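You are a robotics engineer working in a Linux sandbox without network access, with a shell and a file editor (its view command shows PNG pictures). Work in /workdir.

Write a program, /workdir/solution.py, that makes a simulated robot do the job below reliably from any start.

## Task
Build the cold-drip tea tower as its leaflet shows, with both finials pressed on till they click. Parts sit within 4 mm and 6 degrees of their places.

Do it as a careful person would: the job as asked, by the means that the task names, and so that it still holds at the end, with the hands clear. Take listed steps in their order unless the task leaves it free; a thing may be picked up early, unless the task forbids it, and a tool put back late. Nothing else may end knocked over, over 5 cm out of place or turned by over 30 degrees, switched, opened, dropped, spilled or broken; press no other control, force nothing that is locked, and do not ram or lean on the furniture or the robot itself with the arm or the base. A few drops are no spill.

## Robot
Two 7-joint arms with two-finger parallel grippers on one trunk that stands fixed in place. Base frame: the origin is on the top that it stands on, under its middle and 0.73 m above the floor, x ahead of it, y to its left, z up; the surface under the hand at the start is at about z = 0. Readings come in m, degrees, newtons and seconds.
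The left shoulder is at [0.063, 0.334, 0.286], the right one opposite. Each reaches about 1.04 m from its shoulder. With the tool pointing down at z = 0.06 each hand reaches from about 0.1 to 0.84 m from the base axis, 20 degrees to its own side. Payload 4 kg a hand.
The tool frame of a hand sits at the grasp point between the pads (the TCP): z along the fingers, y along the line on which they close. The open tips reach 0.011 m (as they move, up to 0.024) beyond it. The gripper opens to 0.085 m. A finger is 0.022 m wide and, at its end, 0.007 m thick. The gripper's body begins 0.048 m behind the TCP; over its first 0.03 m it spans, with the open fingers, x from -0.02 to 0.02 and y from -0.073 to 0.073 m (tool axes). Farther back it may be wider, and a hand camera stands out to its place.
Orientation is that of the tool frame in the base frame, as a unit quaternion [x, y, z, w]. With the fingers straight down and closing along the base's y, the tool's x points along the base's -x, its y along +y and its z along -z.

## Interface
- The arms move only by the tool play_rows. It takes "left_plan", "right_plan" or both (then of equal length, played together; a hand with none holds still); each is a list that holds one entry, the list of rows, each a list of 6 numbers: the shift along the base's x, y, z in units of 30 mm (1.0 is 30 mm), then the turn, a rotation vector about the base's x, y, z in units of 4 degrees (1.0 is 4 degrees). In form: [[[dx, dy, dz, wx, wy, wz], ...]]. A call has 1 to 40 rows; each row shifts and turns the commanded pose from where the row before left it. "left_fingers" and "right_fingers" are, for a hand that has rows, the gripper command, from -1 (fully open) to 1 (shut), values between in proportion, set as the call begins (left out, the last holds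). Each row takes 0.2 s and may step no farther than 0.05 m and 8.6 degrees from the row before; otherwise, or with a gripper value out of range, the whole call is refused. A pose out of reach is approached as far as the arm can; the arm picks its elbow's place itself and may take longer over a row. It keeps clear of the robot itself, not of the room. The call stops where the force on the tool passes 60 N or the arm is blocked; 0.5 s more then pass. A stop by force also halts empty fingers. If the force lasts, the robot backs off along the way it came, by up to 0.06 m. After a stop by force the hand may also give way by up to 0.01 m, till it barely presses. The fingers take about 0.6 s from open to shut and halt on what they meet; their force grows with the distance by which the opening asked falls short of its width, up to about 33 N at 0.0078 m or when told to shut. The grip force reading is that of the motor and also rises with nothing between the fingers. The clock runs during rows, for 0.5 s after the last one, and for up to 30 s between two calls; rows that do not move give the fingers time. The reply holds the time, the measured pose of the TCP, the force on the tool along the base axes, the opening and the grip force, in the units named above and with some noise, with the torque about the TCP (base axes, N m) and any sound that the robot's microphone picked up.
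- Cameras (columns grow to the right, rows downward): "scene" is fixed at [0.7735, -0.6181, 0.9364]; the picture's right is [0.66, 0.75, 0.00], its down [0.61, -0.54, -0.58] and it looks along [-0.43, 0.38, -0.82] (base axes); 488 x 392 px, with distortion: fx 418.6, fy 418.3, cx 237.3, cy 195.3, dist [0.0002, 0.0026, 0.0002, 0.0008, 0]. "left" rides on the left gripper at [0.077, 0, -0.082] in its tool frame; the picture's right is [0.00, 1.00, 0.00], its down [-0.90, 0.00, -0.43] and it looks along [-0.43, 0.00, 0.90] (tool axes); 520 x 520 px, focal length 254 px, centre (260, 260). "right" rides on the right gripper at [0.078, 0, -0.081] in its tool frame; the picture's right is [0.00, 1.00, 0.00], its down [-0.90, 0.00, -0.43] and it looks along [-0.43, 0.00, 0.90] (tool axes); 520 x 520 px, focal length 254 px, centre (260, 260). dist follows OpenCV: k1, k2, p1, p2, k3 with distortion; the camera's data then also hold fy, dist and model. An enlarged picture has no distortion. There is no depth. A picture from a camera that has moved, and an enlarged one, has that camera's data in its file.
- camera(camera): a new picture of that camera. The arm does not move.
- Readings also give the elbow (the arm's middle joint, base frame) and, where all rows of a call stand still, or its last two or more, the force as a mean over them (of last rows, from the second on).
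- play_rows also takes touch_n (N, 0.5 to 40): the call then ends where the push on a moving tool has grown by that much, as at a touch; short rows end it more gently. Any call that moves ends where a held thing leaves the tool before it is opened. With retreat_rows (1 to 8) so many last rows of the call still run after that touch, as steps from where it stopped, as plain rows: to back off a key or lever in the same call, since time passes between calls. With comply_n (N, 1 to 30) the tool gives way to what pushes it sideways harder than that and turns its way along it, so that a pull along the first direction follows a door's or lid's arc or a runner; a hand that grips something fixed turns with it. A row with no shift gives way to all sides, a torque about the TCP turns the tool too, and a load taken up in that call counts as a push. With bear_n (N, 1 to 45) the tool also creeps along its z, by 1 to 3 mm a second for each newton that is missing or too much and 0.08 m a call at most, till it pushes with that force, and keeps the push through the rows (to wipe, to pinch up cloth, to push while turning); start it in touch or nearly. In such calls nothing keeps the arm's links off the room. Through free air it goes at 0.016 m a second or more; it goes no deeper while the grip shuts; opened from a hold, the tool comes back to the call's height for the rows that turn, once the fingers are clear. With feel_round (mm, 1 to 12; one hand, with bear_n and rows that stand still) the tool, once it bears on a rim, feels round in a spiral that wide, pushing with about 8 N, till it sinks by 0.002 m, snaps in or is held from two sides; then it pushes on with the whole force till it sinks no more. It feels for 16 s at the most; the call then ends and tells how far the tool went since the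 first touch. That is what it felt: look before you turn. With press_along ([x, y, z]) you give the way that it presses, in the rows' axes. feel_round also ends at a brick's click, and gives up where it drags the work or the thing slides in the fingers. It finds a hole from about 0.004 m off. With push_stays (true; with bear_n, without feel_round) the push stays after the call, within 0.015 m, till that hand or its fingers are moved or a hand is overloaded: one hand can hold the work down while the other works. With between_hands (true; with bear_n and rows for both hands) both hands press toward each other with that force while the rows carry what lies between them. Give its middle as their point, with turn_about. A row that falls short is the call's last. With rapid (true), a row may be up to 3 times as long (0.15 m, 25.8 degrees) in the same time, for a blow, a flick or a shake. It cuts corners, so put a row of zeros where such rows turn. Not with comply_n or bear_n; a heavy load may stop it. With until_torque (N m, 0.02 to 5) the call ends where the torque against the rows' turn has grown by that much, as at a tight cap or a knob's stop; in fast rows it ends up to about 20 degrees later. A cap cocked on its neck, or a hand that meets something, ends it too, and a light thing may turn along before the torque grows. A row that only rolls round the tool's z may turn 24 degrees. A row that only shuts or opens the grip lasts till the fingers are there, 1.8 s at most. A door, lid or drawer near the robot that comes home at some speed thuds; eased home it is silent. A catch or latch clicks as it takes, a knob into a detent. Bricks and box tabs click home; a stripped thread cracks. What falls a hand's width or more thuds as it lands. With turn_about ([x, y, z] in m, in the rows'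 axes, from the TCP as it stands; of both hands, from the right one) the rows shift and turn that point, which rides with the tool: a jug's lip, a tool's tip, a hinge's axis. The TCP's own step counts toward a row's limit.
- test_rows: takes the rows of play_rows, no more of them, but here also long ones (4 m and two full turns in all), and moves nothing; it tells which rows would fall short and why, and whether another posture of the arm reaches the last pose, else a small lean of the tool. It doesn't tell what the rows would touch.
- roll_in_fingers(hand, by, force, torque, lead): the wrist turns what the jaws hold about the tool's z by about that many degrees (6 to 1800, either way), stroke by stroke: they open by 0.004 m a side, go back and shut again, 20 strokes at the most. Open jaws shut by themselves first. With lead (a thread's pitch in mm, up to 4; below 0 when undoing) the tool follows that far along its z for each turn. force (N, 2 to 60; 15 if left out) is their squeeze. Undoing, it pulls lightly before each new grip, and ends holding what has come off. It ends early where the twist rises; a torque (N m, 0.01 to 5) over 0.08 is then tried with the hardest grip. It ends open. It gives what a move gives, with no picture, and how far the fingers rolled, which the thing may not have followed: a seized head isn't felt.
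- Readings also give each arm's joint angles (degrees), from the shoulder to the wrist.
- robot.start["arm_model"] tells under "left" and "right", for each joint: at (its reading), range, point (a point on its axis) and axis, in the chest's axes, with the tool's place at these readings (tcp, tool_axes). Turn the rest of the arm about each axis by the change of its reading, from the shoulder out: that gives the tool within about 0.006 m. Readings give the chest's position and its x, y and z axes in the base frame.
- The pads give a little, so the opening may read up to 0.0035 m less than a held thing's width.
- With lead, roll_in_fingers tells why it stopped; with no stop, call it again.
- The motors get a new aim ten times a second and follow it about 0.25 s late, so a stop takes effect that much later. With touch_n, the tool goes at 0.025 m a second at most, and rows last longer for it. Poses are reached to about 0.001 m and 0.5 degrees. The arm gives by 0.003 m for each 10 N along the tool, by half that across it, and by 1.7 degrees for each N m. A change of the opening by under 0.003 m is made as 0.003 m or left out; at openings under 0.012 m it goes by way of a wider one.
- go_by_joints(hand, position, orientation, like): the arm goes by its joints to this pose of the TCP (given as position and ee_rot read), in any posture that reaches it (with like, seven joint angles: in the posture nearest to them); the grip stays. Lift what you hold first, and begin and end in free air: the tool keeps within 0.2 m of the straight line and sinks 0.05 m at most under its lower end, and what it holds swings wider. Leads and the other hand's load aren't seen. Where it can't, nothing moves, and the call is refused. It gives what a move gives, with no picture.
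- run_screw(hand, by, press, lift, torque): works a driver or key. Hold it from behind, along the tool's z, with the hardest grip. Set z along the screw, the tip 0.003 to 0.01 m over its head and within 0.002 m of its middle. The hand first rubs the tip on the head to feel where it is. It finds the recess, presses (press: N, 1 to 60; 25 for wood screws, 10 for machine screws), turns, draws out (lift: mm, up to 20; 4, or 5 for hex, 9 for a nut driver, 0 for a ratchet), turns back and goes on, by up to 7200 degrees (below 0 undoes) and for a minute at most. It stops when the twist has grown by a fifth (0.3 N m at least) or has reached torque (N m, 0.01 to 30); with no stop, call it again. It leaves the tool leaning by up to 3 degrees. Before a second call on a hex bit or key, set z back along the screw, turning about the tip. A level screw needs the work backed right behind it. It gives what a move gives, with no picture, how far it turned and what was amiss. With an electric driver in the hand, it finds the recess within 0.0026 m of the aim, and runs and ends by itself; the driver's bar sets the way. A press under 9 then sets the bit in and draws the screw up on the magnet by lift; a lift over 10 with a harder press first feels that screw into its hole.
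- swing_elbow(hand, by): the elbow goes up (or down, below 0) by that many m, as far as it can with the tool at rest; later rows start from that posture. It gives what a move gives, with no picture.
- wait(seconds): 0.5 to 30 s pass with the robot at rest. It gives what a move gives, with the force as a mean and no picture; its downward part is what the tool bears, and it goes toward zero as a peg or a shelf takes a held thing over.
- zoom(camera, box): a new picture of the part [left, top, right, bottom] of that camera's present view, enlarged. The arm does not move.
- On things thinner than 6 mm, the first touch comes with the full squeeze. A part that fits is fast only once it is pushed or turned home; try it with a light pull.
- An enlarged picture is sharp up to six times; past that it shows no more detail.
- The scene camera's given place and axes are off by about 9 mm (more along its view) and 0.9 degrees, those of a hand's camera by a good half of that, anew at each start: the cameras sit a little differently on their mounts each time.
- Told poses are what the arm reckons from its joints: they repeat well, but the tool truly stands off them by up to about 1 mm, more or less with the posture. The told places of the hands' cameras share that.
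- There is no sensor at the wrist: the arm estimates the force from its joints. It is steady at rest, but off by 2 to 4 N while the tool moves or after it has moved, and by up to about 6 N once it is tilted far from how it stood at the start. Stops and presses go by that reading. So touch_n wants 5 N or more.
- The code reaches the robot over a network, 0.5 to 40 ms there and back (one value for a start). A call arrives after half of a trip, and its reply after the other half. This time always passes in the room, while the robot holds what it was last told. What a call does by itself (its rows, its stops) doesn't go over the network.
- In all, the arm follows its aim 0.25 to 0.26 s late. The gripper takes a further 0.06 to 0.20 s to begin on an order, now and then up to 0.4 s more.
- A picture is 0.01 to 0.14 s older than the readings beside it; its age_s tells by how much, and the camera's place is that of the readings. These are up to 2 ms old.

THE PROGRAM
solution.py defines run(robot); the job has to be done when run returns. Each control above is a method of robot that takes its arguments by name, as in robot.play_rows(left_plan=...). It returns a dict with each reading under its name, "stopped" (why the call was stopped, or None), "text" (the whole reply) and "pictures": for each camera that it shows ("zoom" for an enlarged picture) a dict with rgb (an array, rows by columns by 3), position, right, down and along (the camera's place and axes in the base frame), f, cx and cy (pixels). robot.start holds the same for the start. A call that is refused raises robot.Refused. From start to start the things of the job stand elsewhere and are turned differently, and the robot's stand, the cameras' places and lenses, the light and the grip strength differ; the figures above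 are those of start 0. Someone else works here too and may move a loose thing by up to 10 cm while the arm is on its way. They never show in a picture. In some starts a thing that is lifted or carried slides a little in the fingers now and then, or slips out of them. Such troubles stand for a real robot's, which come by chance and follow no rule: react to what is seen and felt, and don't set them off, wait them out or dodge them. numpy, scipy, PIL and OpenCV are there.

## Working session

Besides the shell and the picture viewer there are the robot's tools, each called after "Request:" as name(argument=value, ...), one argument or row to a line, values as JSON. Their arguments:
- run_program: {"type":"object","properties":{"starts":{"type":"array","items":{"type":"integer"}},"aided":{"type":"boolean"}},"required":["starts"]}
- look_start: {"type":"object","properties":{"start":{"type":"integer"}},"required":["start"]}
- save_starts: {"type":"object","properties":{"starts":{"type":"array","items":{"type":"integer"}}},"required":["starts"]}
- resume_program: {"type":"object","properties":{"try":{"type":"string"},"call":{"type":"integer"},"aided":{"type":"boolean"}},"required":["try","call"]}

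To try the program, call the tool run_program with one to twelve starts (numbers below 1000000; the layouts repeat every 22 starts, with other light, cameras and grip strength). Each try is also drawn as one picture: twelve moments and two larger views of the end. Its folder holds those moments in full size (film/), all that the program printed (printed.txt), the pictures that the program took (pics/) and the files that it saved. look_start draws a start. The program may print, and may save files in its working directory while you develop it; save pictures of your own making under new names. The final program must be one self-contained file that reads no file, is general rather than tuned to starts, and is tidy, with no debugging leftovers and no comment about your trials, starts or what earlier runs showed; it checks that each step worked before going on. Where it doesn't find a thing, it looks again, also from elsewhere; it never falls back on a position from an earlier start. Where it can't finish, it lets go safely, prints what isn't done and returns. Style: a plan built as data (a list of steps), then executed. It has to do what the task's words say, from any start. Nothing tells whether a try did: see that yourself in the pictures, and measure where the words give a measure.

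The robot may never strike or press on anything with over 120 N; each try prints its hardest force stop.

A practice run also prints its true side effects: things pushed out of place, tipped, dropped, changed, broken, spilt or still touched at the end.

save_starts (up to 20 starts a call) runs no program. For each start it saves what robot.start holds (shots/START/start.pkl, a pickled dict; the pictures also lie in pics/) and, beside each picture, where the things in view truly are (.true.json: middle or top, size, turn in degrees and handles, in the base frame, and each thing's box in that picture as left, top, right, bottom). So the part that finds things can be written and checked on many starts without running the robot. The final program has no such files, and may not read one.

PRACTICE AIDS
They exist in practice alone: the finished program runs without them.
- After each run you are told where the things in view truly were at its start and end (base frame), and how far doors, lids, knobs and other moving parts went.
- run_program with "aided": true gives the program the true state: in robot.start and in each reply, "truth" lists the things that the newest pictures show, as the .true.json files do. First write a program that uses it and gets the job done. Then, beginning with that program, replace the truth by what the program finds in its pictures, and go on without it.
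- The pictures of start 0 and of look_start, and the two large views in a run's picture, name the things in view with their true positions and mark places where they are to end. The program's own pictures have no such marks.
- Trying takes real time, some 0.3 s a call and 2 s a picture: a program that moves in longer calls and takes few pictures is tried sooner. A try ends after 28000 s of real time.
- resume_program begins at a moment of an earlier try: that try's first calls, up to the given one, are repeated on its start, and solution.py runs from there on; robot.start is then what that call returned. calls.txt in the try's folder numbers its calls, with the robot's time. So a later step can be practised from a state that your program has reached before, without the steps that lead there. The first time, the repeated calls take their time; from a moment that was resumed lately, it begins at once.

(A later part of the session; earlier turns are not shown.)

```bash
cd /workdir/dev; cat src/40_bench* src/60_rig*
```

```text
# ---------------------------------------------------------------- the bench and what stands on it

TABLE_DEPTH = 800
LOOSE_HEIGHT = 130                # nothing loose stands taller than this


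def carpet(height):
    """A block over the whole table."""
    return Block(frame_at([0, 0, height - 500]), (3000, 3000, 500))


@dataclass
class Bench:
    """What is known of the table and of the things on it."""
    arms: list
    edge: np.ndarray = None       # on the table's front edge, x along it, y away from the wall
    leaflet: Thing = None
    base: Thing = None
    holders: list = field(default_factory=list)
    loose: list = field(default_factory=list)
    built: dict = field(default_factory=dict)
    used_spots: list = field(default_factory=list)
    mistaken: list = field(default_factory=list)      # parts that were missed in their places during this step

    def fixtures(self):
        """The blocks of what stands fast on the table."""
        blocks = MAST + [block for arm in self.arms for block in arm.pedestal()]
        if self.leaflet:
            length, width, _ = LEAFLET.slab
            blocks.append(box(self.leaflet.frame, [0, 0, -14], (length + 6, width + 8, 20)))
            blocks.append(box(frame_at(self.leaflet.foot, self.leaflet.heading), [90, 0, -10], (35, width, 130)))
        return blocks

    def bounds(self):
        """The blocks of the wall and of the stretch of the table that holds other people's things."""
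        if self.edge is None:
            return []
        return [box(self.edge, [0, -TABLE_DEPTH - 215, 500], (2000, 200, 1000)),
                box(self.edge, [-1000, -430, 40], (840, 250, 40))]

    def on_table(self, points, margin=0):
        """Whether each point is over the stretch of the table that belongs to the job."""
        along, out, _ = np.moveaxis(within(self.edge, points), -1, 0)
        return (np.abs(along - 340) < 480 - margin) & (np.abs(out + TABLE_DEPTH / 2) < TABLE_DEPTH / 2 - margin)

    def tower(self):
        return [self.base, *self.built.values()]

    def things(self):
        return [thing for thing in [*self.tower(), *self.holders, *self.loose] if thing]

    def forget_setbacks(self):
        for record in [self.mistaken] + [arm.barred for arm in self.arms]:
            record.clear()

    def other(self, arm):
        return next(a for a in self.arms if a is not arm)

    def park_pose(self, arm):
        """Where an idle arm waits: the left one beside the table, the right one over the leaflet."""
        along = 0 if self.edge is None else heading_of(self.edge[:3, 0])
        return arm.from_polar([380, along + (65 if arm.name == "left" else 14), 430, 0, 0])

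    def obstacles(self, arm, without=None, parked=True):
        """All that an arm has to keep clear of, but for the table top."""
        other = self.other(arm)
        return (self.fixtures() + self.bounds() + other.blocks(self.park_pose(other) if parked else other.pose)
                + [block for thing in self.things() if thing is not without for block in thing.blocks()])

    def supports(self, step):
        """The parts that take the part of a step, by the x of their places."""
        if step.on is BASE:
            return {0: self.base}
        return {done.x: thing for done, thing in self.built.items() if done.kind is step.on and step.x in (0, done.x)}

    def seat(self, step):
        """Where the part of a step has to go, as the parts under it stand."""
        supports = self.supports(step)
        feet = np.array([thing.foot + self.base.frame[:3, 0] * (step.x - x) for x, thing in supports.items()])
        heading = self.base.heading
        if len(supports) == 2:
            heading = heading_of(supports[PEG_X].foot - supports[-PEG_X].foot)
        return frame_at([*feet.mean(0)[:2], self.base.foot[2] + step.z], heading)


# ---------------------------------------------------------------- choosing grasps and paths

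TILTS = (0, -15, 15, -30, 30, -42)
STEEP_TILTS = (22, 38, 44, -50, -58)


def ready_opening(kind):
    """How far the fingers open to reach round a part and to let go of it."""
    return min(FULL_OPENING, kind.width + 18)


def slide_room(kind):
    """How far an upright part can slide down before it leaves the fingers."""
    return kind.height - kind.grip_low


def lift_height(thing):
    """How far over its grasp the hand is clear of a part, and the part of its holder."""
    if thing.lying:
        return 50
    return max(slide_room(thing.kind) + 22, 60)


def resting(thing):
    """The frame in which a part that is let go comes to rest: the nearest of its stances."""
    lean, z = min(thing.kind.stances, key=lambda stance: abs(stance[0] - thing.lean) + abs(stance[1] - thing.foot[2]))
    return frame_at([*thing.foot[:2], z], heading_of(thing.axis) if lean else thing.heading, lean)


def grasps(thing):
    """The hand poses that take hold of a part."""
    kind, tip = thing.kind, finger_tip(thing.kind.width)
    turns = (0, 180) if kind.slab or thing.lying else range(0, 360, 15)
    if kind is FINIAL and thing.lying:          # it can also be gripped askew, or by its ends
        turns += (-20, 20, 160, 200, 90, 270)
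    poses = []
    for turn, tilt in itertools.product(turns, TILTS if thing.upright else TILTS + STEEP_TILTS):
        aside = np.clip(tilt / 7.5, -4, 4)
        cosine, side_drop = np.cos(np.radians(tilt)), (11 - abs(aside)) * abs(np.sin(np.radians(tilt)))
        if thing.upright:
            depth = 6
            point = thing.foot + thing.axis * (kind.grip_low + depth * cosine + side_drop)
        else:
            point = thing.foot + thing.axis * kind.pinched_at(turn % 180 == 90)
            depth = min((min(point[2], kind.width / 2) - (4 if thing.tumbled else 2) - side_drop) / cosine, 15)
        poses.append(pose_with([aside, 0, tip - depth], point, thing.heading + turn, tilt))
    return np.array(poses)


def upright_tilt(grip):
    """The hand's tilt at which a part, held so, stands upright."""
    return np.degrees(np.arctan2(-grip[0, 2], -grip[2, 2]))


def placements(kind, grip, seat):
    """The hand poses that put a part, held so, upright on a seat."""
    headings = heading_of(seat[:3, 0]) + np.arange(0, 360, 180 if kind.slab else 15)
    return np.array([pose_with(grip[:3, 3], seat[:3, 3], heading, upright_tilt(grip)) for heading in headings])


def awkwardness(arm, poses, opening, rise, blocks):
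    """A cost for working at each pose and up to a height over it; infinite where that can't be done."""
    column = np.stack([raised(poses, height) for height in np.linspace(0, rise, 4)], 1)
    room, hand = arm.joint_room(column).min(1), hand_spheres(opening)
    for barred in arm.barred:
        apart = np.column_stack([(poses - barred)[:, :2], wrap(poses - barred)[:, 3:]])
        room[(np.abs(apart) < (25, 25, 20, 8)).all(1)] = 0
    cost = np.full(len(poses), np.inf)
    able = np.flatnonzero(room > 0)
    if len(able):
        spread = column[able].reshape(-1, 5)
        gap = np.minimum(hand_gap(spread, hand, blocks), arm.link_gap(spread, blocks)).reshape(len(able), -1).min(1)
        gap = np.minimum(gap, hand_gap(poses[able], hand, [carpet(0)]) + 8)
        _, lift, _, _, bend, twist = arm.posture(poses[able])[0].T
        cost[able] = np.where(gap < 2.5, np.inf, 20 / np.clip(gap, 2.5, 30) + 8 / (np.minimum(room[able], 30) + 2)
                              + (twist / 130) ** 2 + (np.minimum(lift - 10, 0) / 20) ** 2
                              + (np.minimum(bend - 50, 0) / 15) ** 2)
    return cost


def placement_costs(bench, arm, thing, grip, seat):
    poses = placements(thing.kind, grip, seat)
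    if abs(poses[0, 4]) > 92:
        return poses, np.full(len(poses), np.inf)
    rise = max(thing.kind.plunge + 35, lift_height(Thing(thing.kind, seat)) - 10)
    costs = awkwardness(arm, poses, ready_opening(thing.kind), rise, bench.obstacles(arm, thing))
    return poses, costs + (poses[:, 4] / 60) ** 2


def holds(bench, thing):
    """The holds (cost, arm, grasp) that can be taken on a part, the best first."""
    found, poses = [], grasps(thing)
    for arm in bench.arms:
        costs = awkwardness(arm, poses, ready_opening(thing.kind), lift_height(thing), bench.obstacles(arm, thing))
        costs += (poses[:, 4] / (20 if thing.upright else 50)) ** 2 + np.abs(level(poses[:, 3] + 90) @ thing.axis)
        found += [(cost, arm, pose) for cost, pose in zip(costs, poses) if np.isfinite(cost)]
    return sorted(found, key=lambda hold: hold[0])


def turning_holds(bench, thing, lean):
    """The holds (cost, arm, grasp, the hand's tilt) by which a part can be put on the table with this lean."""
    found = []
    for cost, arm, grasp in holds(bench, thing):
        grip, as_it_is = grip_of(grasp, thing), abs(thing.lean - lean) < 10
        tilt = grasp[4] if as_it_is else min(wrap(upright_tilt(grip) + np.array([lean, -lean])), key=abs)
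        if abs(tilt) < 68 and (as_it_is or abs(grip[1, 2]) < 0.05):
            found.append((cost + (tilt / 40) ** 2, arm, grasp, tilt))
    return sorted(found, key=lambda hold: hold[0])


def best_way(bench, things, seat):
    """The best way (cost, thing, arm, grasp) to take one of these parts and put it on a seat, or None."""
    found, onward = [], {}
    for thing in things:
        for cost, arm, grasp in holds(bench, thing) if thing.upright or thing.kind is not FINIAL else []:
            key = thing, arm, round(upright_tilt(grip_of(grasp, thing)))
            if key not in onward:
                onward[key] = placement_costs(bench, arm, thing, grip_of(grasp, thing), seat)[1].min()
            if np.isfinite(onward[key]):
                found.append((cost + onward[key], thing, arm, grasp))
    return min(found, key=lambda way: way[0], default=None)


def free_spots(bench, thing, few, used):
    """The few best spots (cost, point) to put a part down on: roomy ones, near, and away from those already used."""
    cells = GRID[::10, ::10]
    spots = np.vstack([thing.middle * [1, 1, 0], cells[bench.on_table(cells, 70) & (cells[..., 0] > 60)]])
    blocks = bench.fixtures() + bench.bounds() + [block for other in bench.things() if other is not thing
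                                                  for block in other.blocks()]
    room = np.min([block.distance(spots + UP * 20) for block in blocks], axis=0) - thing.kind.radius
    costs = np.maximum(100 - room, 0) / 40 + np.linalg.norm(spots - thing.middle, axis=1) / 150
    costs += 4 * sum(np.linalg.norm(spots - spot, axis=1) < 70 for spot in used)
    return [(costs[i], spots[i]) for i in np.argsort(costs) if room[i] > 25][:few]


def shifts(bench, thing, stance, few):
    """Ways (cost, arm, grasp, hand pose) to put a part on one of a few spots in a stance; the best first."""
    found, spots = {}, free_spots(bench, thing, few, bench.used_spots if stance[0] else [])
    height = Thing(thing.kind, frame_at(UP * stance[1], 0, stance[0])).middle[2]
    places = list(itertools.product(range(len(spots)), range(0, 360, 30)))
    for cost, arm, grasp, tilt in turning_holds(bench, thing, stance[0])[:5] if spots else []:
        held = Thing(thing.kind, grip_of(grasp, thing))
        turned = -heading_of(tool_axes(np.array([0, 0, 0, 0, tilt])) @ held.axis) if stance[0] else 0
        poses = np.array([pose_with(held.middle, spots[i][1] + UP * height, turn + turned, tilt) for i, turn in places])
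        costs = cost + awkwardness(arm, poses, ready_opening(thing.kind), 60, bench.obstacles(arm, thing))
        for (i, turn), total, pose in zip(places, costs, poses):
            outcome = i, turn if stance[0] else 0
            if total + spots[i][0] < found.get(outcome, [np.inf])[0]:
                found[outcome] = total + spots[i][0], arm, grasp, pose
    return sorted(found.values(), key=lambda way: way[0])


def best_shift(bench, thing, seat, last=False):
    """The best way (cost, thing, arm, grasp, hand pose) to put a part down so that it can be seated, or None.

    A part is stood up; if that is hard where it lies, it is first laid down another way, unless this is the last go.
    """
    start = thing.frame

    def followed_up(ways):
        for cost, arm, grasp, pose in ways:
            thing.frame = tool_frame(pose) @ grip_of(grasp, thing)
            onward = best_way(bench, [thing], seat) or thing.lying and best_shift(bench, thing, seat, True)
            thing.frame = start
            if onward:
                yield cost + onward[0], thing, arm, grasp, pose

    found = []
    for stance in sorted(thing.kind.stances):
        lays = 0 < stance[0] < 180 and not (last or thing.upright or any(way[0] < 15 for way in found))
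        if stance == (0, 0) or lays:
            ways = shifts(bench, thing, stance, 2 if last else 30)
            found += itertools.islice(followed_up(ways[:80]), 1 if last else 8)
    return min(found, key=lambda way: way[0], default=None)


def vantage(bench, arm, point, turn, tilt, distance, clear_of):
    """A pose, over a height and as near as can be to the wished one, from which the camera sees a point."""
    wishes = np.array(list(itertools.product(range(-100, 101, 25), range(-30, 31, 15), (0, 50, 100))))
    bearing = heading_of(point - arm.shoulder)
    poses = np.array([pose_with([60, 0, distance + back - 82], point, bearing + a, b) for a, b, back in wishes])
    costs = awkwardness(arm, poses, arm.opening, 0, bench.obstacles(arm) + [carpet(clear_of)])
    costs += (((wishes - [turn, tilt, 0]) / [25, 15, 60]) ** 2).sum(1) + np.where(poses[:, 0] > -20, 0, np.inf)
    if np.isinf(costs.min()):
        raise NoPath(f"the {arm.name} hand cannot look there")
    return poses[costs.argmin()]


def grown_ways(start, end, clear, chance):
    """Chains of polar corners from start to end, found by growing two trees of clear legs towards each other."""
    scale = np.array([1, 8, 1, 2, 4])
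    low = [200, min(start[1], end[1]) - 25, LOOSE_HEIGHT, -170, -50]
    high = [750, max(start[1], end[1]) + 25, 520, 170, 30]

    def nearest(tree, corner):
        return min(tree, key=lambda branch: np.linalg.norm((branch[-1] - corner) * scale))

    def pruned(corners):
        """The corners without those that can be cut."""
        far = next(i for i in range(len(corners) - 1, 0, -1) if i == 1 or clear([corners[0], corners[i]]))
        return corners[:1] + (pruned(corners[far:]) if far < len(corners) - 1 else corners[-1:])

    trees = [[start]], [[end]]
    for side in (0, 1) * 250:
        aim = chance.uniform(low, high)
        branch = nearest(trees[side], aim)
        step = (aim - branch[-1]) * (chance.uniform(size=5) < 0.7)
        corner = branch[-1] + step * min(chance.uniform(60, 300) / (np.linalg.norm(step * scale) + 1), 1)
        if clear([branch[-1], corner]):
            trees[side].append(branch + [corner])
            other = nearest(trees[1 - side], corner)
            if clear([corner, other[-1]]):
                yield pruned((branch + [corner] + other[::-1])[::1 - 2 * side])


def route(arm, goal, hand, blocks):
    """Poses, a row apart, that lead the arm and its load clear of the blocks to a goal; None if there are none.

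    Between its ends the way keeps above all that may stand loose on the table.
    Where the elbow would drift too far, it ends early, in a place with room to put the elbow up.
    """
    start, end, ends = arm.polar(arm.pose), arm.polar(goal), np.array([arm.pose, goal])
    blocks, cruise = blocks + [carpet(0)], LOOSE_HEIGHT + 40 + (arm.held.kind.grip_low if arm.held else 0)
    end_elbows, end_gaps = np.array([arm.chain(arm.joints)[0][3], arm.posture(goal)[1]]), hand_gap(ends, hand, blocks)
    least_room = min(0, arm.joint_room(ends).min() - 1)
    least_link_gap = min(10, arm.link_gap(ends, blocks, end_elbows).min() - 3)

    def over(corner, z):
        """The corner, raised towards z as far as the arm can follow."""
        for height in np.arange(max(z, corner[2]), corner[2], -20):
            if arm.joint_room(arm.from_polar([*corner[:2], height, *corner[3:]])) > 0:
                return np.array([*corner[:2], height, *corner[3:]])
        return corner

    def free(poses, elbows=None):
        """Whether each pose has the wanted gap, or near the ends as much as they have."""
        away = np.linalg.norm(poses[:, None, :3] - ends[:, :3], axis=2)
        needed = np.minimum((end_gaps - 1.5 + 0.12 * np.maximum(away - 50, 0)).min(1), wanted)
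        return (hand_gap(poses, hand, blocks) >= needed) & (arm.link_gap(poses, blocks, elbows) >= least_link_gap)

    def clear(corners):
        poses = arm.sweep(corners)
        between = np.linalg.norm(poses[:, None, :2] - ends[:, :2], axis=2).min(1) > 70
        return ((poses[between, 2] > cruise - 1).all() and arm.joint_room(poses).min() >= least_room
                and free(poses).all())

    def followed(corners):
        """A cost for the rows that are left over or for a drifted elbow, and the rows to go through these corners."""
        rows = arm.sweep(corners)
        fine = np.vstack([np.linspace(a, b, 3, endpoint=False) for a, b in itertools.pairwise(rows)] + [rows[-1:]])
        joints, elbows = arm.follow(fine)
        passed = np.logical_and.accumulate(free(fine[:len(elbows)], elbows)).sum()
        drift = abs(joints[-1, 2]) if passed == len(fine) else np.inf
        if drift < DRIFT:
            return 0, rows
        roomy = hand_gap(rows, hand, blocks) > 25
        for i in range((passed - 1) // 3, 2, -1):
            if roomy[i] and abs(joints[3 * i, 2]) > 10 and arm.can_unfold(joints[3 * i], rows[i], hand, blocks):
                return len(rows) - 1 - i, rows[:i + 1]
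        return 2 * drift, rows

    plain = [[start, end]] + [[start, over(start, z), over(end, z), end] for z in range(int(cruise), 520, 40)]
    for seed, wanted in enumerate((30, 14, 10)):
        grown, ways = grown_ways(start, end, clear, np.random.default_rng(seed)), []
        for cost, rows in map(followed, itertools.islice(filter(clear, itertools.chain(plain, grown)), 14)):
            if cost < 6:
                return rows
            ways += [(cost, rows)] * bool(np.isfinite(cost))
        if ways:
            return min(ways, key=lambda way: way[0])[1]
    return None

# ---------------------------------------------------------------- the robot's controls

PICTURE_SIZE = 520


class Rig:
    """The robot's controls in this program's units; it keeps the arms' readings up to date."""

    def __init__(self, robot):
        self.robot = robot
        self.arms = [Arm(name, robot.start) for name in ("left", "right")]
        self.snaps = 0            # how often a push fit was heard to go home

    def call(self, control, **arguments):
        try:
            reply = getattr(self.robot, control)(**arguments)
        except self.robot.Refused as refusal:
            raise Setback(f"{control} was refused: {refusal}") from refusal
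        self.snaps += "heard: snap" in reply["text"]
        for arm in self.arms:
            if arm.name + "_position" in reply:
                arm.read(reply)
        return reply

    def picture(self, arm, around=None, margin=0):
        """A picture from a hand's camera, enlarged to hold the points around, if given, with a margin."""
        if around is None:
            return View(self.call("camera", camera=arm.name)["pictures"][arm.name], arm)
        local = within(arm.frame @ arm.camera @ arm.mount, around)
        local = np.vstack([local + [shift, shift, 0] for shift in (-margin, margin)])
        pixels = np.clip(local[:, :2] / np.maximum(local[:, 2:], 1) * arm.focal + PICTURE_SIZE / 2, 0, PICTURE_SIZE)
        low, high = pixels.min(0), pixels.max(0)
        size = np.clip((high - low).max(), PICTURE_SIZE / 6, PICTURE_SIZE)
        corner = np.clip((low + high - size) / 2, 0, PICTURE_SIZE - size)
        window = np.floor(corner).astype(int).tolist() + (np.floor(corner) + int(size)).astype(int).tolist()
        return View(self.call("zoom", camera=arm.name, box=window)["pictures"]["zoom"], arm)

    def play(self, arm, poses, opening=None, **options):
        """Play one row for each pose, forty to a call, till a call is stopped."""
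        frames = np.array([arm.aim] + [tool_frame(pose) for pose in poses])
        turns = Rotation.from_matrix(frames[1:, :3, :3] @ frames[:-1, :3, :3].transpose(0, 2, 1))
        rows = np.hstack([np.diff(frames[:, :3, 3], axis=0) / 30, turns.as_rotvec(degrees=True) / 4])
        if opening is not None:
            options[arm.name + "_fingers"] = float(1 - 2 * opening / FULL_OPENING)
        for first in range(0, len(rows), 40):
            reply = self.call("play_rows", **{arm.name + "_plan": [rows[first:first + 40].tolist()]}, **options)
            if reply["stopped"] or "out of reach" in reply["text"]:
                arm.aim = arm.frame
                return reply
        astray = np.linalg.norm(arm.frame[:3, 3] - frames[-1, :3, 3]) > 2
        arm.aim = blended(frames[-1], arm.frame, 0 if "touch_n" in options else 1 if astray else 0.5)
        return reply

    def line(self, arm, goal, stride=30, **options):
        """Go straight to a pose near by."""
        return self.play(arm, straight(pose_of(arm.aim), goal, stride), **options)

    def fingers(self, arm, opening):
        self.call("play_rows", **{arm.name + "_plan": [[[0] * 6]],
                                  arm.name + "_fingers": float(1 - 2 * opening / FULL_OPENING)})

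    def unfold(self, arm, pose):
        """Go to a pose by the joints, into the posture with the elbow up."""
        reply = self.call("go_by_joints", hand=arm.name, position=(pose[:3] / 1000).tolist(),
                          orientation=Rotation.from_matrix(tool_axes(pose)).as_quat().tolist(),
                          like=arm.joint_angles(pose).tolist())
        arm.aim = arm.frame if reply["stopped"] else tool_frame(pose)
        return reply
```

```bash
cd /workdir/dev; cat src/55_find*; python lg.py 026_start24 435 965 | grep -v "   fit" | cut -c1-200 | head -150
```

```text
# ---------------------------------------------------------------- finding things by their colour

# Brightness, red against green and green against blue, as logarithms against the table's, and their spreads.
SHADES = [
    ("table", (0, 0, 0), (0.15, 0.03, 0.045)),
    ("table", (-0.3, 0.05, 0.05), (0.2, 0.035, 0.05)),
    ("beech", (0.2, -0.06, -0.06), (0.08, 0.02, 0.03)),
    ("glass", (-0.14, -0.13, -0.13), (0.14, 0.06, 0.055)),
    ("slate", (-0.47, -0.2, -0.32), (0.18, 0.035, 0.04)),
    ("walnut", (-0.48, 0.17, 0.02), (0.24, 0.06, 0.12)),
    ("walnut", (-0.2, 0.04, -0.18), (0.16, 0.06, 0.08)),
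    ("brass", (-0.2, 0.06, 0.55), (0.45, 0.15, 0.25)),
    ("leaves", (-0.92, -0.23, -0.13), (0.2, 0.06, 0.08)),
    ("paper", (0.35, -0.19, -0.3), (0.25, 0.04, 0.05)),
    ("paper", (0.1, -0.17, -0.27), (0.3, 0.05, 0.06)),
    ("other", (-0.8, -0.1, -0.15), (0.6, 0.25, 0.25)),
]
TINTS = sorted({tint for tint, _, _ in SHADES})
GROUPS = TINTS + ["not wood"]
TINT_GROUPS = np.column_stack([np.eye(len(TINTS)), [tint not in ("table", "beech") for tint in TINTS]])
CELL, LAYER = 4, 8
GRID = np.mgrid[-240:900:CELL, -760:520:CELL, :1][..., 0].transpose(1, 2, 0).astype(float)


def tint_shares(view, blocks):
    """For each pixel the share, in percent, that each tint has in it; all zero where one of the blocks shows."""
    logs = np.log(cv2.GaussianBlur(view.rgb.astype(np.float32), None, 0.7) + 4)
    shades = np.dstack([logs.mean(2), logs[..., 0] - logs[..., 1], logs[..., 1] - logs[..., 2]])
    wooden = (np.abs(shades - [5.2, 0.3, 0.4]) < [0.85, 0.2, 0.2]).all(2)
    shares = np.zeros((*wooden.shape, len(TINTS)), np.float32)
    if wooden.any():
        shades -= np.median(shades[wooden], axis=0)
        for tint, mean, spread in SHADES:
            odds = np.exp(-0.5 * (((shades - mean) / spread) ** 2).sum(2)) / np.prod(spread) ** 0.7
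            shares[..., TINTS.index(tint)] += odds + 1e-3 * (tint == "other")
        shares /= shares.sum(2, keepdims=True)
    pixels = (np.mgrid[:104, :104].T + 0.5) * len(wooden) / 104
    rays = unit(np.dstack([pixels - view.centre, np.full((104, 104), view.focal)])) @ view.frame[:3, :3].T
    far = view.eye + rays * view.eye[2] / np.maximum(-rays[..., 2:], 0.1)
    hidden = np.any([block.hides(view.eye, far, 3) for block in view.fingers + view.load + blocks], axis=0)
    shares[cv2.resize(hidden.astype(np.uint8), wooden.shape, interpolation=cv2.INTER_NEAREST) > 0] = 0
    return np.round(100 * shares).astype(np.uint8)


def probes(kind, lying, stress=2):
    """Points in a part, with weights that sum to 1, and points just beside it, with weights that sum to -1.

    The weights grow with a power of the part's radius there.
    """
    if kind.slab:
        spread = np.array(list(itertools.product(np.linspace(-1, 1, 8), np.linspace(-1, 1, 8))))
        rim = spread[np.abs(spread).max(1) == 1]
        flat = np.vstack([spread * np.subtract(kind.slab[:2], 5), rim * np.add(kind.slab[:2], 8)])
        weights = np.append(np.full(len(spread), 1 / len(spread)), np.full(len(rim), -1 / len(rim)))
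        return np.column_stack([flat, np.full(len(flat), kind.slab[2])]), weights
    heights = np.linspace(2 if lying or kind.tint == "glass" else max(kind.grip_low - 8, 2), kind.height - 2, 8)
    radii = np.interp(heights, *np.transpose(kind.profile)[::-1])
    weights = radii ** stress / (radii ** stress).sum()
    rings = [*zip(0.6 * radii, heights, weights), *zip(radii + 8, heights, -weights * (1 - 0.3 * lying))]
    rings += [(3, -7, -0.15), (3, kind.height + 7, -0.15)] * lying
    return np.vstack([circle(r, z, count=8) for r, z, _ in rings]), np.repeat([ring[2] / 8 for ring in rings], 8)


class Survey:
    """What several views together show of the room over the table, besides some blocks that are known."""

    def __init__(self, views, blocks, screens=None):
        self.views, self.screens = views, blocks if screens is None else screens
        self.shares = [tint_shares(view, blocks) for view in views]
        self.layers = {}

    def layer(self, tint, z):
        """Over GRID, how much the views speak for a tint at a height: from -0.3 to 0.7, and 0 where unseen."""
        z = LAYER * round(z / LAYER)
        if z not in self.layers:
            total = np.zeros((*GRID.shape[:2], len(TINTS)), np.float32)
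            for view, shares in zip(self.views, self.shares):
                pixels = view.project(GRID + UP * z)
                shown = view.shows(pixels)
                columns, rows = np.round(pixels[shown]).astype(int).T
                total[shown] += shares[rows, columns]
            seen = total.sum(2, keepdims=True)
            votes = total @ TINT_GROUPS
            self.layers[z] = np.round(100 * (votes - 0.3 * seen) / (seen + 100)).astype(np.int8)
        return self.layers[z][..., GROUPS.index(tint)] * np.float32(0.01)

    def table_edge(self):
        """The frame of the table's front edge, where the wood ends to the robot's left or ahead."""
        wood = (self.layer("table", 0) + self.layer("beech", 0)).ravel()
        seen = wood != 0
        drops = []
        for heading in range(10, 120):
            strips = np.clip(GRID.reshape(-1, 3)[seen] @ level(heading) // CELL, 0, 160).astype(int)
            summed = np.cumsum(np.bincount(strips, wood[seen] + 0.1, 161))
            drops += [(2 * summed[i] - summed[i - 10] - summed[i + 10], heading, i + 1) for i in range(60, 150)]
        _, heading, strip = max(drops)
        return frame_at(level(heading) * strip * CELL, heading - 90)

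    def candidates(self, kind, stance, allowed, few):
        """The few best places (score, thing) for a part that rests so, among the allowed cells of GRID."""
        lying = stance[0] % 180 != 0
        points, weights = probes(kind, lying)
        tint = "not wood" if lying and kind.tint in ("glass", "leaves") else kind.tint
        span = 360 if lying else 180 if kind.slab else 1
        frames = [stood(kind, stance, np.zeros(3), heading)
                  for heading in np.arange(0, span, np.clip(450 / max(kind.radius, kind.height / 2), 3, 15))]
        best, which, found = np.zeros(GRID.shape[:2]), np.zeros(GRID.shape[:2], int), []
        for index, frame in enumerate(frames):
            score = sum(weight * np.roll(self.layer(tint, point[2]), -np.rint(point[:2] / CELL).astype(int), (0, 1))
                        for weight, point in zip(weights.tolist(), placed(frame, points)))
            better = allowed & (score > best)
            best[better], which[better] = score[better], index
        while len(found) < few and best.max() > 0.08:
            cell = np.unravel_index(best.argmax(), best.shape)
            thing = Thing(kind, frame_at(GRID[cell]) @ frames[which[cell]])
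            found.append((best[cell], thing))
            best[np.linalg.norm(GRID - GRID[cell], axis=2) < max(30, 1.5 * min(kind.slab[:2] or [kind.radius]))] = 0
        return found

    def tumbled(self, thing):
        """Near a rod, the place and attitude (score, thing) for which the tints speak most."""
        kind, chance = thing.kind, np.random.default_rng(0)
        (points, weights), grip = probes(kind, True, 1), UP * kind.grip_lying
        tint = "not wood" if kind is NEEDLE else kind.tint
        volume = np.dstack([self.layer(tint, z) for z in range(0, LOOSE_HEIGHT, LAYER)])
        pivots, turns = np.tile(placed(thing.frame, grip), (1500, 1)), Rotation.identity(1500)
        for shift, turn in zip(np.geomspace(20, 1, 7), np.geomspace(90, 1.5, 7)):
            pivots = pivots + chance.normal(0, shift, pivots.shape)
            turns = Rotation.from_rotvec(chance.normal(0, turn, pivots.shape), degrees=True) * turns
            spread = pivots[:, None] + (points - grip) @ turns.as_matrix().transpose(0, 2, 1)
            scores = weights @ map_coordinates(volume, ((spread - GRID[0, 0]) / [CELL, CELL, LAYER]).T, order=1)
            best = np.argsort(-scores)[:50].repeat(30)
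            pivots, turns = pivots[best], turns[best]
        return scores.max(), Thing(kind, aimed(pivots[0], turns[0].apply(UP)) @ frame_at(-grip))

    def sharpest(self, point, few=7):
        """The few views that show a point the largest."""
        views = [view for view in self.views if view.shows(view.project(point), 10)
                 and not any(block.hides(view.eye, point) for block in view.fingers + self.screens)]
        return sorted(views, key=lambda view: np.linalg.norm(view.eye - point))[:few]

    def places(self, kind, few, allowed, any_way):
        """Likely places (score, thing) for a part, in its usual stance or in any way that it may have fallen."""
        places = [place for stance in kind.stances[:None if any_way else 1]
                  for place in self.candidates(kind, stance, allowed, few)]
        if any_way and kind in RODS:
            places += [self.tumbled(thing) for _, thing in sorted(places, key=lambda place: -place[0])[:few]]
        return [place for place in places if place[0] > 0.15]

    def find(self, kinds, allowed, known, any_way, mistaken):
        """As many parts of these kinds as the views plainly show in the allowed cells, apart from the known things.

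        A place counts for less each time that it has already proved mistaken.
        """
        rated, kinds, found = [], list(kinds), []
        for kind in dict.fromkeys(kinds):
            for score, thing in self.places(kind, kinds.count(kind) + 3, allowed, any_way):
                quality = fit_loose(self.sharpest(thing.middle), thing, np.clip(kind.radius / 2, 8, 13), self.screens)
                quality -= 0.1 * sum(old.kind is kind and thing.apart(old) < 10 for old in mistaken)
                if quality > 0.3:
                    rated.append((quality + score / 4 - 0.08 * thing.tumbled, thing))
        for _, thing in sorted(rated, key=lambda pair: -pair[0]):
            if thing.kind in kinds and not any(overlap(thing, other) for other in known + found):
                kinds.remove(thing.kind)
                found.append(thing)
        return found


def overlap(a, b):
    """Whether two things would have to share their room; a holder may have parts in it, off the table's top."""
    racked = {a.kind, b.kind} & RODS and max(a.foot[2], b.foot[2]) > 3
    if RACK in (a.kind, b.kind) and racked or REST in (a.kind, b.kind):
        return False
    return any(block.distance(np.vstack([one.points, np.linspace(one.foot, one.top, 9)])).min() < -3
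               for one, other in ((a, b), (b, a)) for block in other.blocks())
436 play l 17 {'touch_n': 8} t398 [427.  -74.6  76.7 210.1 -41.9] o38.0 f [1. 0. 2.] q3 -3  
437 zoom left [155, 210, 359, 414]
440 play l 1  t399 [427.  -74.5  76.7 210.1 -41.9] o38.0 f [1. 0. 2.] q3 -3  
441 play l 10 {'touch_n': 8} t401 [427.1 -74.2  26.6 210.1 -41.9] o38.0 f [-0.  0.  0.] q3 -4  
442 zoom left [121, 171, 392, 442]
445 play l 1  t402 [427.1 -74.2  26.6 210.1 -41.9] o38.0 f [-0.  0.  0.] q3 -4  
446 play l 1 {'fingers': 1.0} t403 [427.  -74.4  26.3 209.8 -42.1] o20.0 f [-0.  0.  0.] q3 -4  
447 play l 5  t405 [426.  -74.4  76.8 209.8 -41.6] o20.0 f [ 0. -1. -0.] q3 -3  
448 ## line_up 
449 play l 24  t410 [274.3  73.9 208.3 225.1  47.8] o20.0 f [ 0. -2.  1.] q3 -13  
450 zoom left [120, 0, 412, 292]
453 play l 8  t412 [224.  123.8 167.  225.3  47.7] o20.0 f [-4. -1.  2.] q3 -15  
454 zoom left [38, 0, 316, 278]
457 play l 3  t414 [248.8 100.2 153.2 225.6  48. ] o20.4 f [-5.  1.  8.] q3 -14  
458 zoom left [70, 0, 361, 291]
461 zoom left [86, 99, 426, 439]
477 play l 1  t415 [250.9  98.4 136.1 224.5  48. ] o20.4 f [-1. -1.  3.] q3 -13  
478 ## lower 
479 play l 11 {'touch_n': 8} t416 [250.8  98.2 135.1 224.2  47.9] o20.0 f [-1. -2.  4.] q3 -12 stopped in row 3 (left hand): the force on the too 
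480 wait r 0 {'seconds': 1} t418 [ 429.  -237.6  430.1   14.3   -0.3] o76.4 f [-1. -0. -1.] q3 1  
481 zoom left [109, 159, 406, 456]
496 ## lower 
497 play l 12 {'touch_n': 14} t420 [250.5  98.1 134.7 224.2  48.4] o20.0 f [-1. -2.  2.] q3 -12 stopped in row 4 (left hand): the force on the too 
498 wait r 0 {'seconds': 1} t421 [ 429.  -237.6  430.1   14.3   -0.3] o76.4 f [-1. -0. -1.] q3 1  
499 zoom left [109, 159, 406, 456]
514 play l 3  t423 [250.1  98.1 156.4 224.5  48. ] o20.0 f [-2. -3.  1.] q3 -13  
515 ## line_up 
516 play l 22  t428 [277.   77.  207.1  -0.4  41.5] o20.0 f [ 2.  0. -1.] q3 10  
517 zoom left [0, 0, 444, 444]
520 play l 9  t430 [277.  147.2 168.6  -0.5  41.4] o20.0 f [ 2. -0.  2.] q3 12  
521 zoom left [26, 0, 519, 493]
524 play l 3  t432 [275.4 110.6 154.8   0.2  41.6] o20.0 f [3. 3. 5.] q3 11  
525 zoom left [0, 0, 520, 520]
528 zoom left [95, 119, 419, 443]
544 play l 1  t433 [275.5 110.  146.3   0.   42.3] o20.0 f [ 2.  1. 21.] q3 10  
545 !! {'text': 'the left hand was held up: out of reach', 'where': ['seat', '<genexpr>', 'offer', 'slide', 'arrive']}
546 ## recover the left hand was held up: out of reach
547 play l 12 {'touch_n': 15} t436 [275.6 110.4 198.9   0.2  41.5] o20.0 f [ 1.  2. -0.] q3 10  
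548 ## seat panel 2: seat the walnut column (first)
549 ## line_up 
550 play l 3  t437 [275.7  75.4 201.3   0.1  40.7] o20.0 f [3. 1. 1.] q3 9  
551 !! {'text': 'the left hand was held up: out of reach', 'where': ['seat', '<genexpr>', 'offer', 'line_up', 'overlook', 'go', 'arrive']}
552 ## recover the left hand was held up: out of reach
553 ## seat panel 2: seat the walnut column (first)
554 ## line_up 
555 play l 2  t438 [275.5  75.7 209.1   0.   41.3] o20.0 f [1. 1. 1.] q3 9  
556 zoom left [0, 0, 446, 446]
559 play l 9  t441 [275.8 146.4 168.7  -0.   41.9] o20.0 f [1. 1. 0.] q3 11  
560 zoom left [7, 0, 519, 512]
563 play l 3  t442 [275.1 110.4 153.9  -0.1  41.9] o20.0 f [ 1. -2.  1.] q3 10  
564 zoom left [0, 0, 520, 520]
567 zoom left [94, 118, 418, 442]
583 play l 1  t443 [275.8 109.4 139.5  -0.1  42.3] o20.0 f [-1.  0. 22.] q3 10  
584 !! {'text': 'the left hand was held up: out of reach', 'where': ['seat', '<genexpr>', 'offer', 'slide', 'arrive']}
585 ## recover the left hand was held up: out of reach
586 play l 13 {'touch_n': 15} t446 [276.3 109.9 191.4  -0.1  41.5] o20.0 f [3. 0. 0.] q3 10  
587 ## seat panel 2: seat the walnut column (first)
588 ## line_up 
589 play l 23  t452 [265.   72.4 193.9 209.7  40.5] o20.0 f [ 0. -0.  1.] q3 -19  
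590 !! {'text': 'the left hand was held up: out of reach', 'where': ['seat', '<genexpr>', 'offer', 'line_up', 'overlook', 'go', 'arrive']}
591 ## recover the left hand was held up: out of reach
592 ## seat panel 2: seat the walnut column (first)
593 ## line_up 
594 play l 2  t453 [264.3  73.  202.2 210.   41.7] o20.0 f [-1. -1.  1.] q3 -19  
595 zoom left [160, 0, 412, 252]
598 play l 9  t455 [230.3 133.9 160.4 209.9  41.9] o20.0 f [-2. -2.  2.] q3 -21  
599 zoom left [66, 0, 351, 285]
602 play l 3  t457 [248.  103.3 144.9 210.1  41.9] o20.0 f [-1.  1.  1.] q3 -18  
603 zoom left [101, 2, 399, 300]
606 zoom left [86, 127, 426, 467]
622 play l 1  t458 [248.9 103.6 133.8 209.7  42.9] o19.6 f [ 0. -0. 27.] q3 -17  
623 !! {'text': 'the left hand was held up: out of reach', 'where': ['seat', '<genexpr>', 'offer', 'slide', 'arrive']}
624 ## recover the left hand was held up: out of reach
625 play l 13 {'touch_n': 15} t461 [247.5 104.  184.1 209.7  41.6] o19.6 f [-0. -1.  0.] q3 -20  
626 ## seat panel 2: seat the walnut column (first)
627 ## line_up 
628 play l 2  t462 [229.7 134.1 183.8 209.6  40.3] o19.6 f [-2. -2.  1.] q3 -22  
629 !! {'text': 'the left hand was held up: out of reach', 'where': ['seat', '<genexpr>', 'offer', 'line_up', 'overlook', 'go', 'arrive']}
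630 ## recover the left hand was held up: out of reach
631 ## seat panel 2: seat the walnut column (first)
632 ## line_up 
633 play l 2  t463 [230.  134.2 194.2 210.2  41.2] o19.6 f [-0. -2.  0.] q3 -22  
634 zoom left [80, 0, 335, 255]
637 play l 4  t465 [265.2  72.8 153.6 209.9  41.8] o19.6 f [-2. -1.  1.] q3 -18  
638 zoom left [146, 0, 439, 293]
641 play l 3  t466 [247.6 104.2 139.3 209.8  41.8] o19.6 f [-2. -0.  2.] q3 -19  
642 zoom left [101, 11, 397, 307]
645 zoom left [79, 134, 431, 486]
661 play l 1  t468 [249.7 104.4 127.  209.5  42.7] o19.6 f [ 1. -1. 24.] q3 -17  
662 !! {'text': 'the left hand was held up: out of reach', 'where': ['seat', '<genexpr>', 'offer', 'slide', 'arrive']}
663 ## recover the left hand was held up: out of reach
664 play l 13 {'touch_n': 15} t471 [247.9 104.2 178.4 209.5  41.3] o19.6 f [-0.  0.  1.] q3 -20  
665 ## seat panel 2: seat the walnut column (first)
666 ## line_up 
667 play l 3  t472 [229.2 134.4 179.5 209.6  40.2] o19.6 f [-0. -1.  1.] q3 -22  
668 !! {'text': 'the left hand was held up: out of reach', 'where': ['seat', '<genexpr>', 'offer', 'line_up', 'overlook', 'go', 'arrive']}
669 ## recover the left hand was held up: out of reach
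670 ## seat panel 2: seat the walnut column (first)
671 ## line_up 
672 play l 2  t473 [231.2 134.1 189.3 210.   42. ] o19.6 f [-2. -1.  1.] q3 -22  
673 zoom left [81, 0, 339, 258]
676 play l 4  t474 [266.3  73.6 147.9 210.   41.8] o19.6 f [-2.  0.  0.] q3 -18  
677 zoom left [144, 0, 443, 299]
680 play l 3  t476 [247.5 104.4 133.4 209.4  41.7] o19.6 f [-2. -1.  1.] q3 -19  
681 zoom left [102, 19, 398, 315]
684 zoom left [74, 140, 436, 502]
700 play l 1  t477 [247.7 102.8 112.8 209.5  41.5] o19.6 f [-4. -2.  3.] q3 -18  
701 ## lower 
702 play l 11 {'touch_n': 8} t478 [248.3 103.5 108.9 209.6  41.5] o19.6 f [-3. -2.  3.] q3 -18 stopped in row 4 (left hand): the force on the too 
703 wait r 0 {'seconds': 1} t480 [ 429.  -237.6  430.1   14.3   -0.3] o76.4 f [-1. -0. -1.] q3 1  
704 zoom left [100, 206, 413, 519]
719 ## lower 
720 play l 11 {'touch_n': 14} t482 [248.7 103.5 108.5 209.9  41.9] o19.6 f [-3. -2.  2.] q3 -18 stopped in row 4 (left hand): the force on the too 
721 wait r 0 {'seconds': 1} t483 [ 429.  -237.6  430.1   14.3   -0.3] o76.4 f [-1.  0. -1.] q3 1  
722 zoom left [100, 206, 413, 519]
737 play l 3  t485 [247.7 103.1 133.4 209.6  41.2] o19.6 f [-3. -1.  1.] q3 -19  
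738 ## line_up 
739 play l 3  t486 [231.  134.3 182.6 210.   41.6] o19.6 f [-2. -2.  0.] q3 -22  
740 zoom left [76, 0, 342, 266]
743 play l 4  t487 [266.3  72.4 141.8 210.   41.6] o19.6 f [-0. -1.  1.] q3 -19  
744 zoom left [146, 6, 446, 306]
747 play l 3  t489 [248.  104.3 127.7 209.9  41.4] o19.6 f [ 0. -2.  2.] q3 -19  
748 zoom left [103, 26, 399, 322]
751 zoom left [71, 148, 442, 519]
767 play l 1  t490 [248.1 104.1 112.3 209.4  41.8] o19.6 f [-0.  0.  1.] q3 -19  
768 ## lower 
769 play l 11 {'touch_n': 8} t492 [248.4 103.6 107.9 209.6  41.7] o19.6 f [-1. -0.  2.] q3 -18 stopped in row 5 (left hand): the force on the too 
770 wait r 0 {'seconds': 1} t493 [ 429.  -237.6  430.1   14.3   -0.3] o76.4 f [-1.  0. -1.] q3 1  
771 zoom left [100, 205, 414, 519]
786 ## lower 
787 play l 11 {'touch_n': 14} t495 [248.7 104.  107.1 209.6  42.1] o19.6 f [-1. -1.  1.] q3 -18 stopped in row 4 (left hand): the force on the too 
788 wait r 0 {'seconds': 1} t496 [ 429.  -237.6  430.1   14.3   -0.3] o76.4 f [-1. -0. -1.] q3 1  
789 zoom left [100, 205, 414, 519]
804 play l 3  t498 [248.5 103.2 134.1 209.7  41.7] o19.6 f [-1.  1. -0.] q3 -20  
805 ## line_up 
806 play l 9  t500 [265.6  73.4 182.7 209.7  41.5] o19.6 f [-1. -0.  1.] q3 -21  
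807 zoom left [157, 0, 423, 266]
810 play l 10  t503 [230.8 134.2 142.8 209.7  41.4] o19.6 f [-3. -1.  1.] q3 -22  
811 zoom left [52, 3, 355, 306]
814 play l 3  t504 [248.  103.2 128.7 209.7  41.4] o19.6 f [-1. -1.  0.] q3 -20  
815 zoom left [103, 24, 401, 322]
818 zoom left [71, 147, 443, 519]
834 play l 1  t506 [245.8 101.6 113.5 209.7  41.7] o19.6 f [-1. -0. -0.] q3 -20  
835 ## lower 
836 play l 11 {'touch_n': 8} t507 [246.7 101.9 106.6 209.8  41.6] o19.6 f [-1. -1.  1.] q3 -19 stopped in row 5 (left hand): the force on the too 
837 wait r 0 {'seconds': 1} t509 [ 429.  -237.6  430.1   14.3   -0.3] o76.4 f [-1. -0. -1.] q3 1  
838 zoom left [100, 205, 414, 519]
853 ## lower 
854 play l 10 {'touch_n': 14} t511 [247.2 102.7 105.5 210.   41.5] o19.6 f [-1. -0.  1.] q3 -19 stopped in row 4 (left hand): the force on the too 
855 wait r 0 {'seconds': 1} t512 [ 429.  -237.6  430.1   14.3   -0.3] o76.4 f [-1. -0. -1.] q3 1  
```

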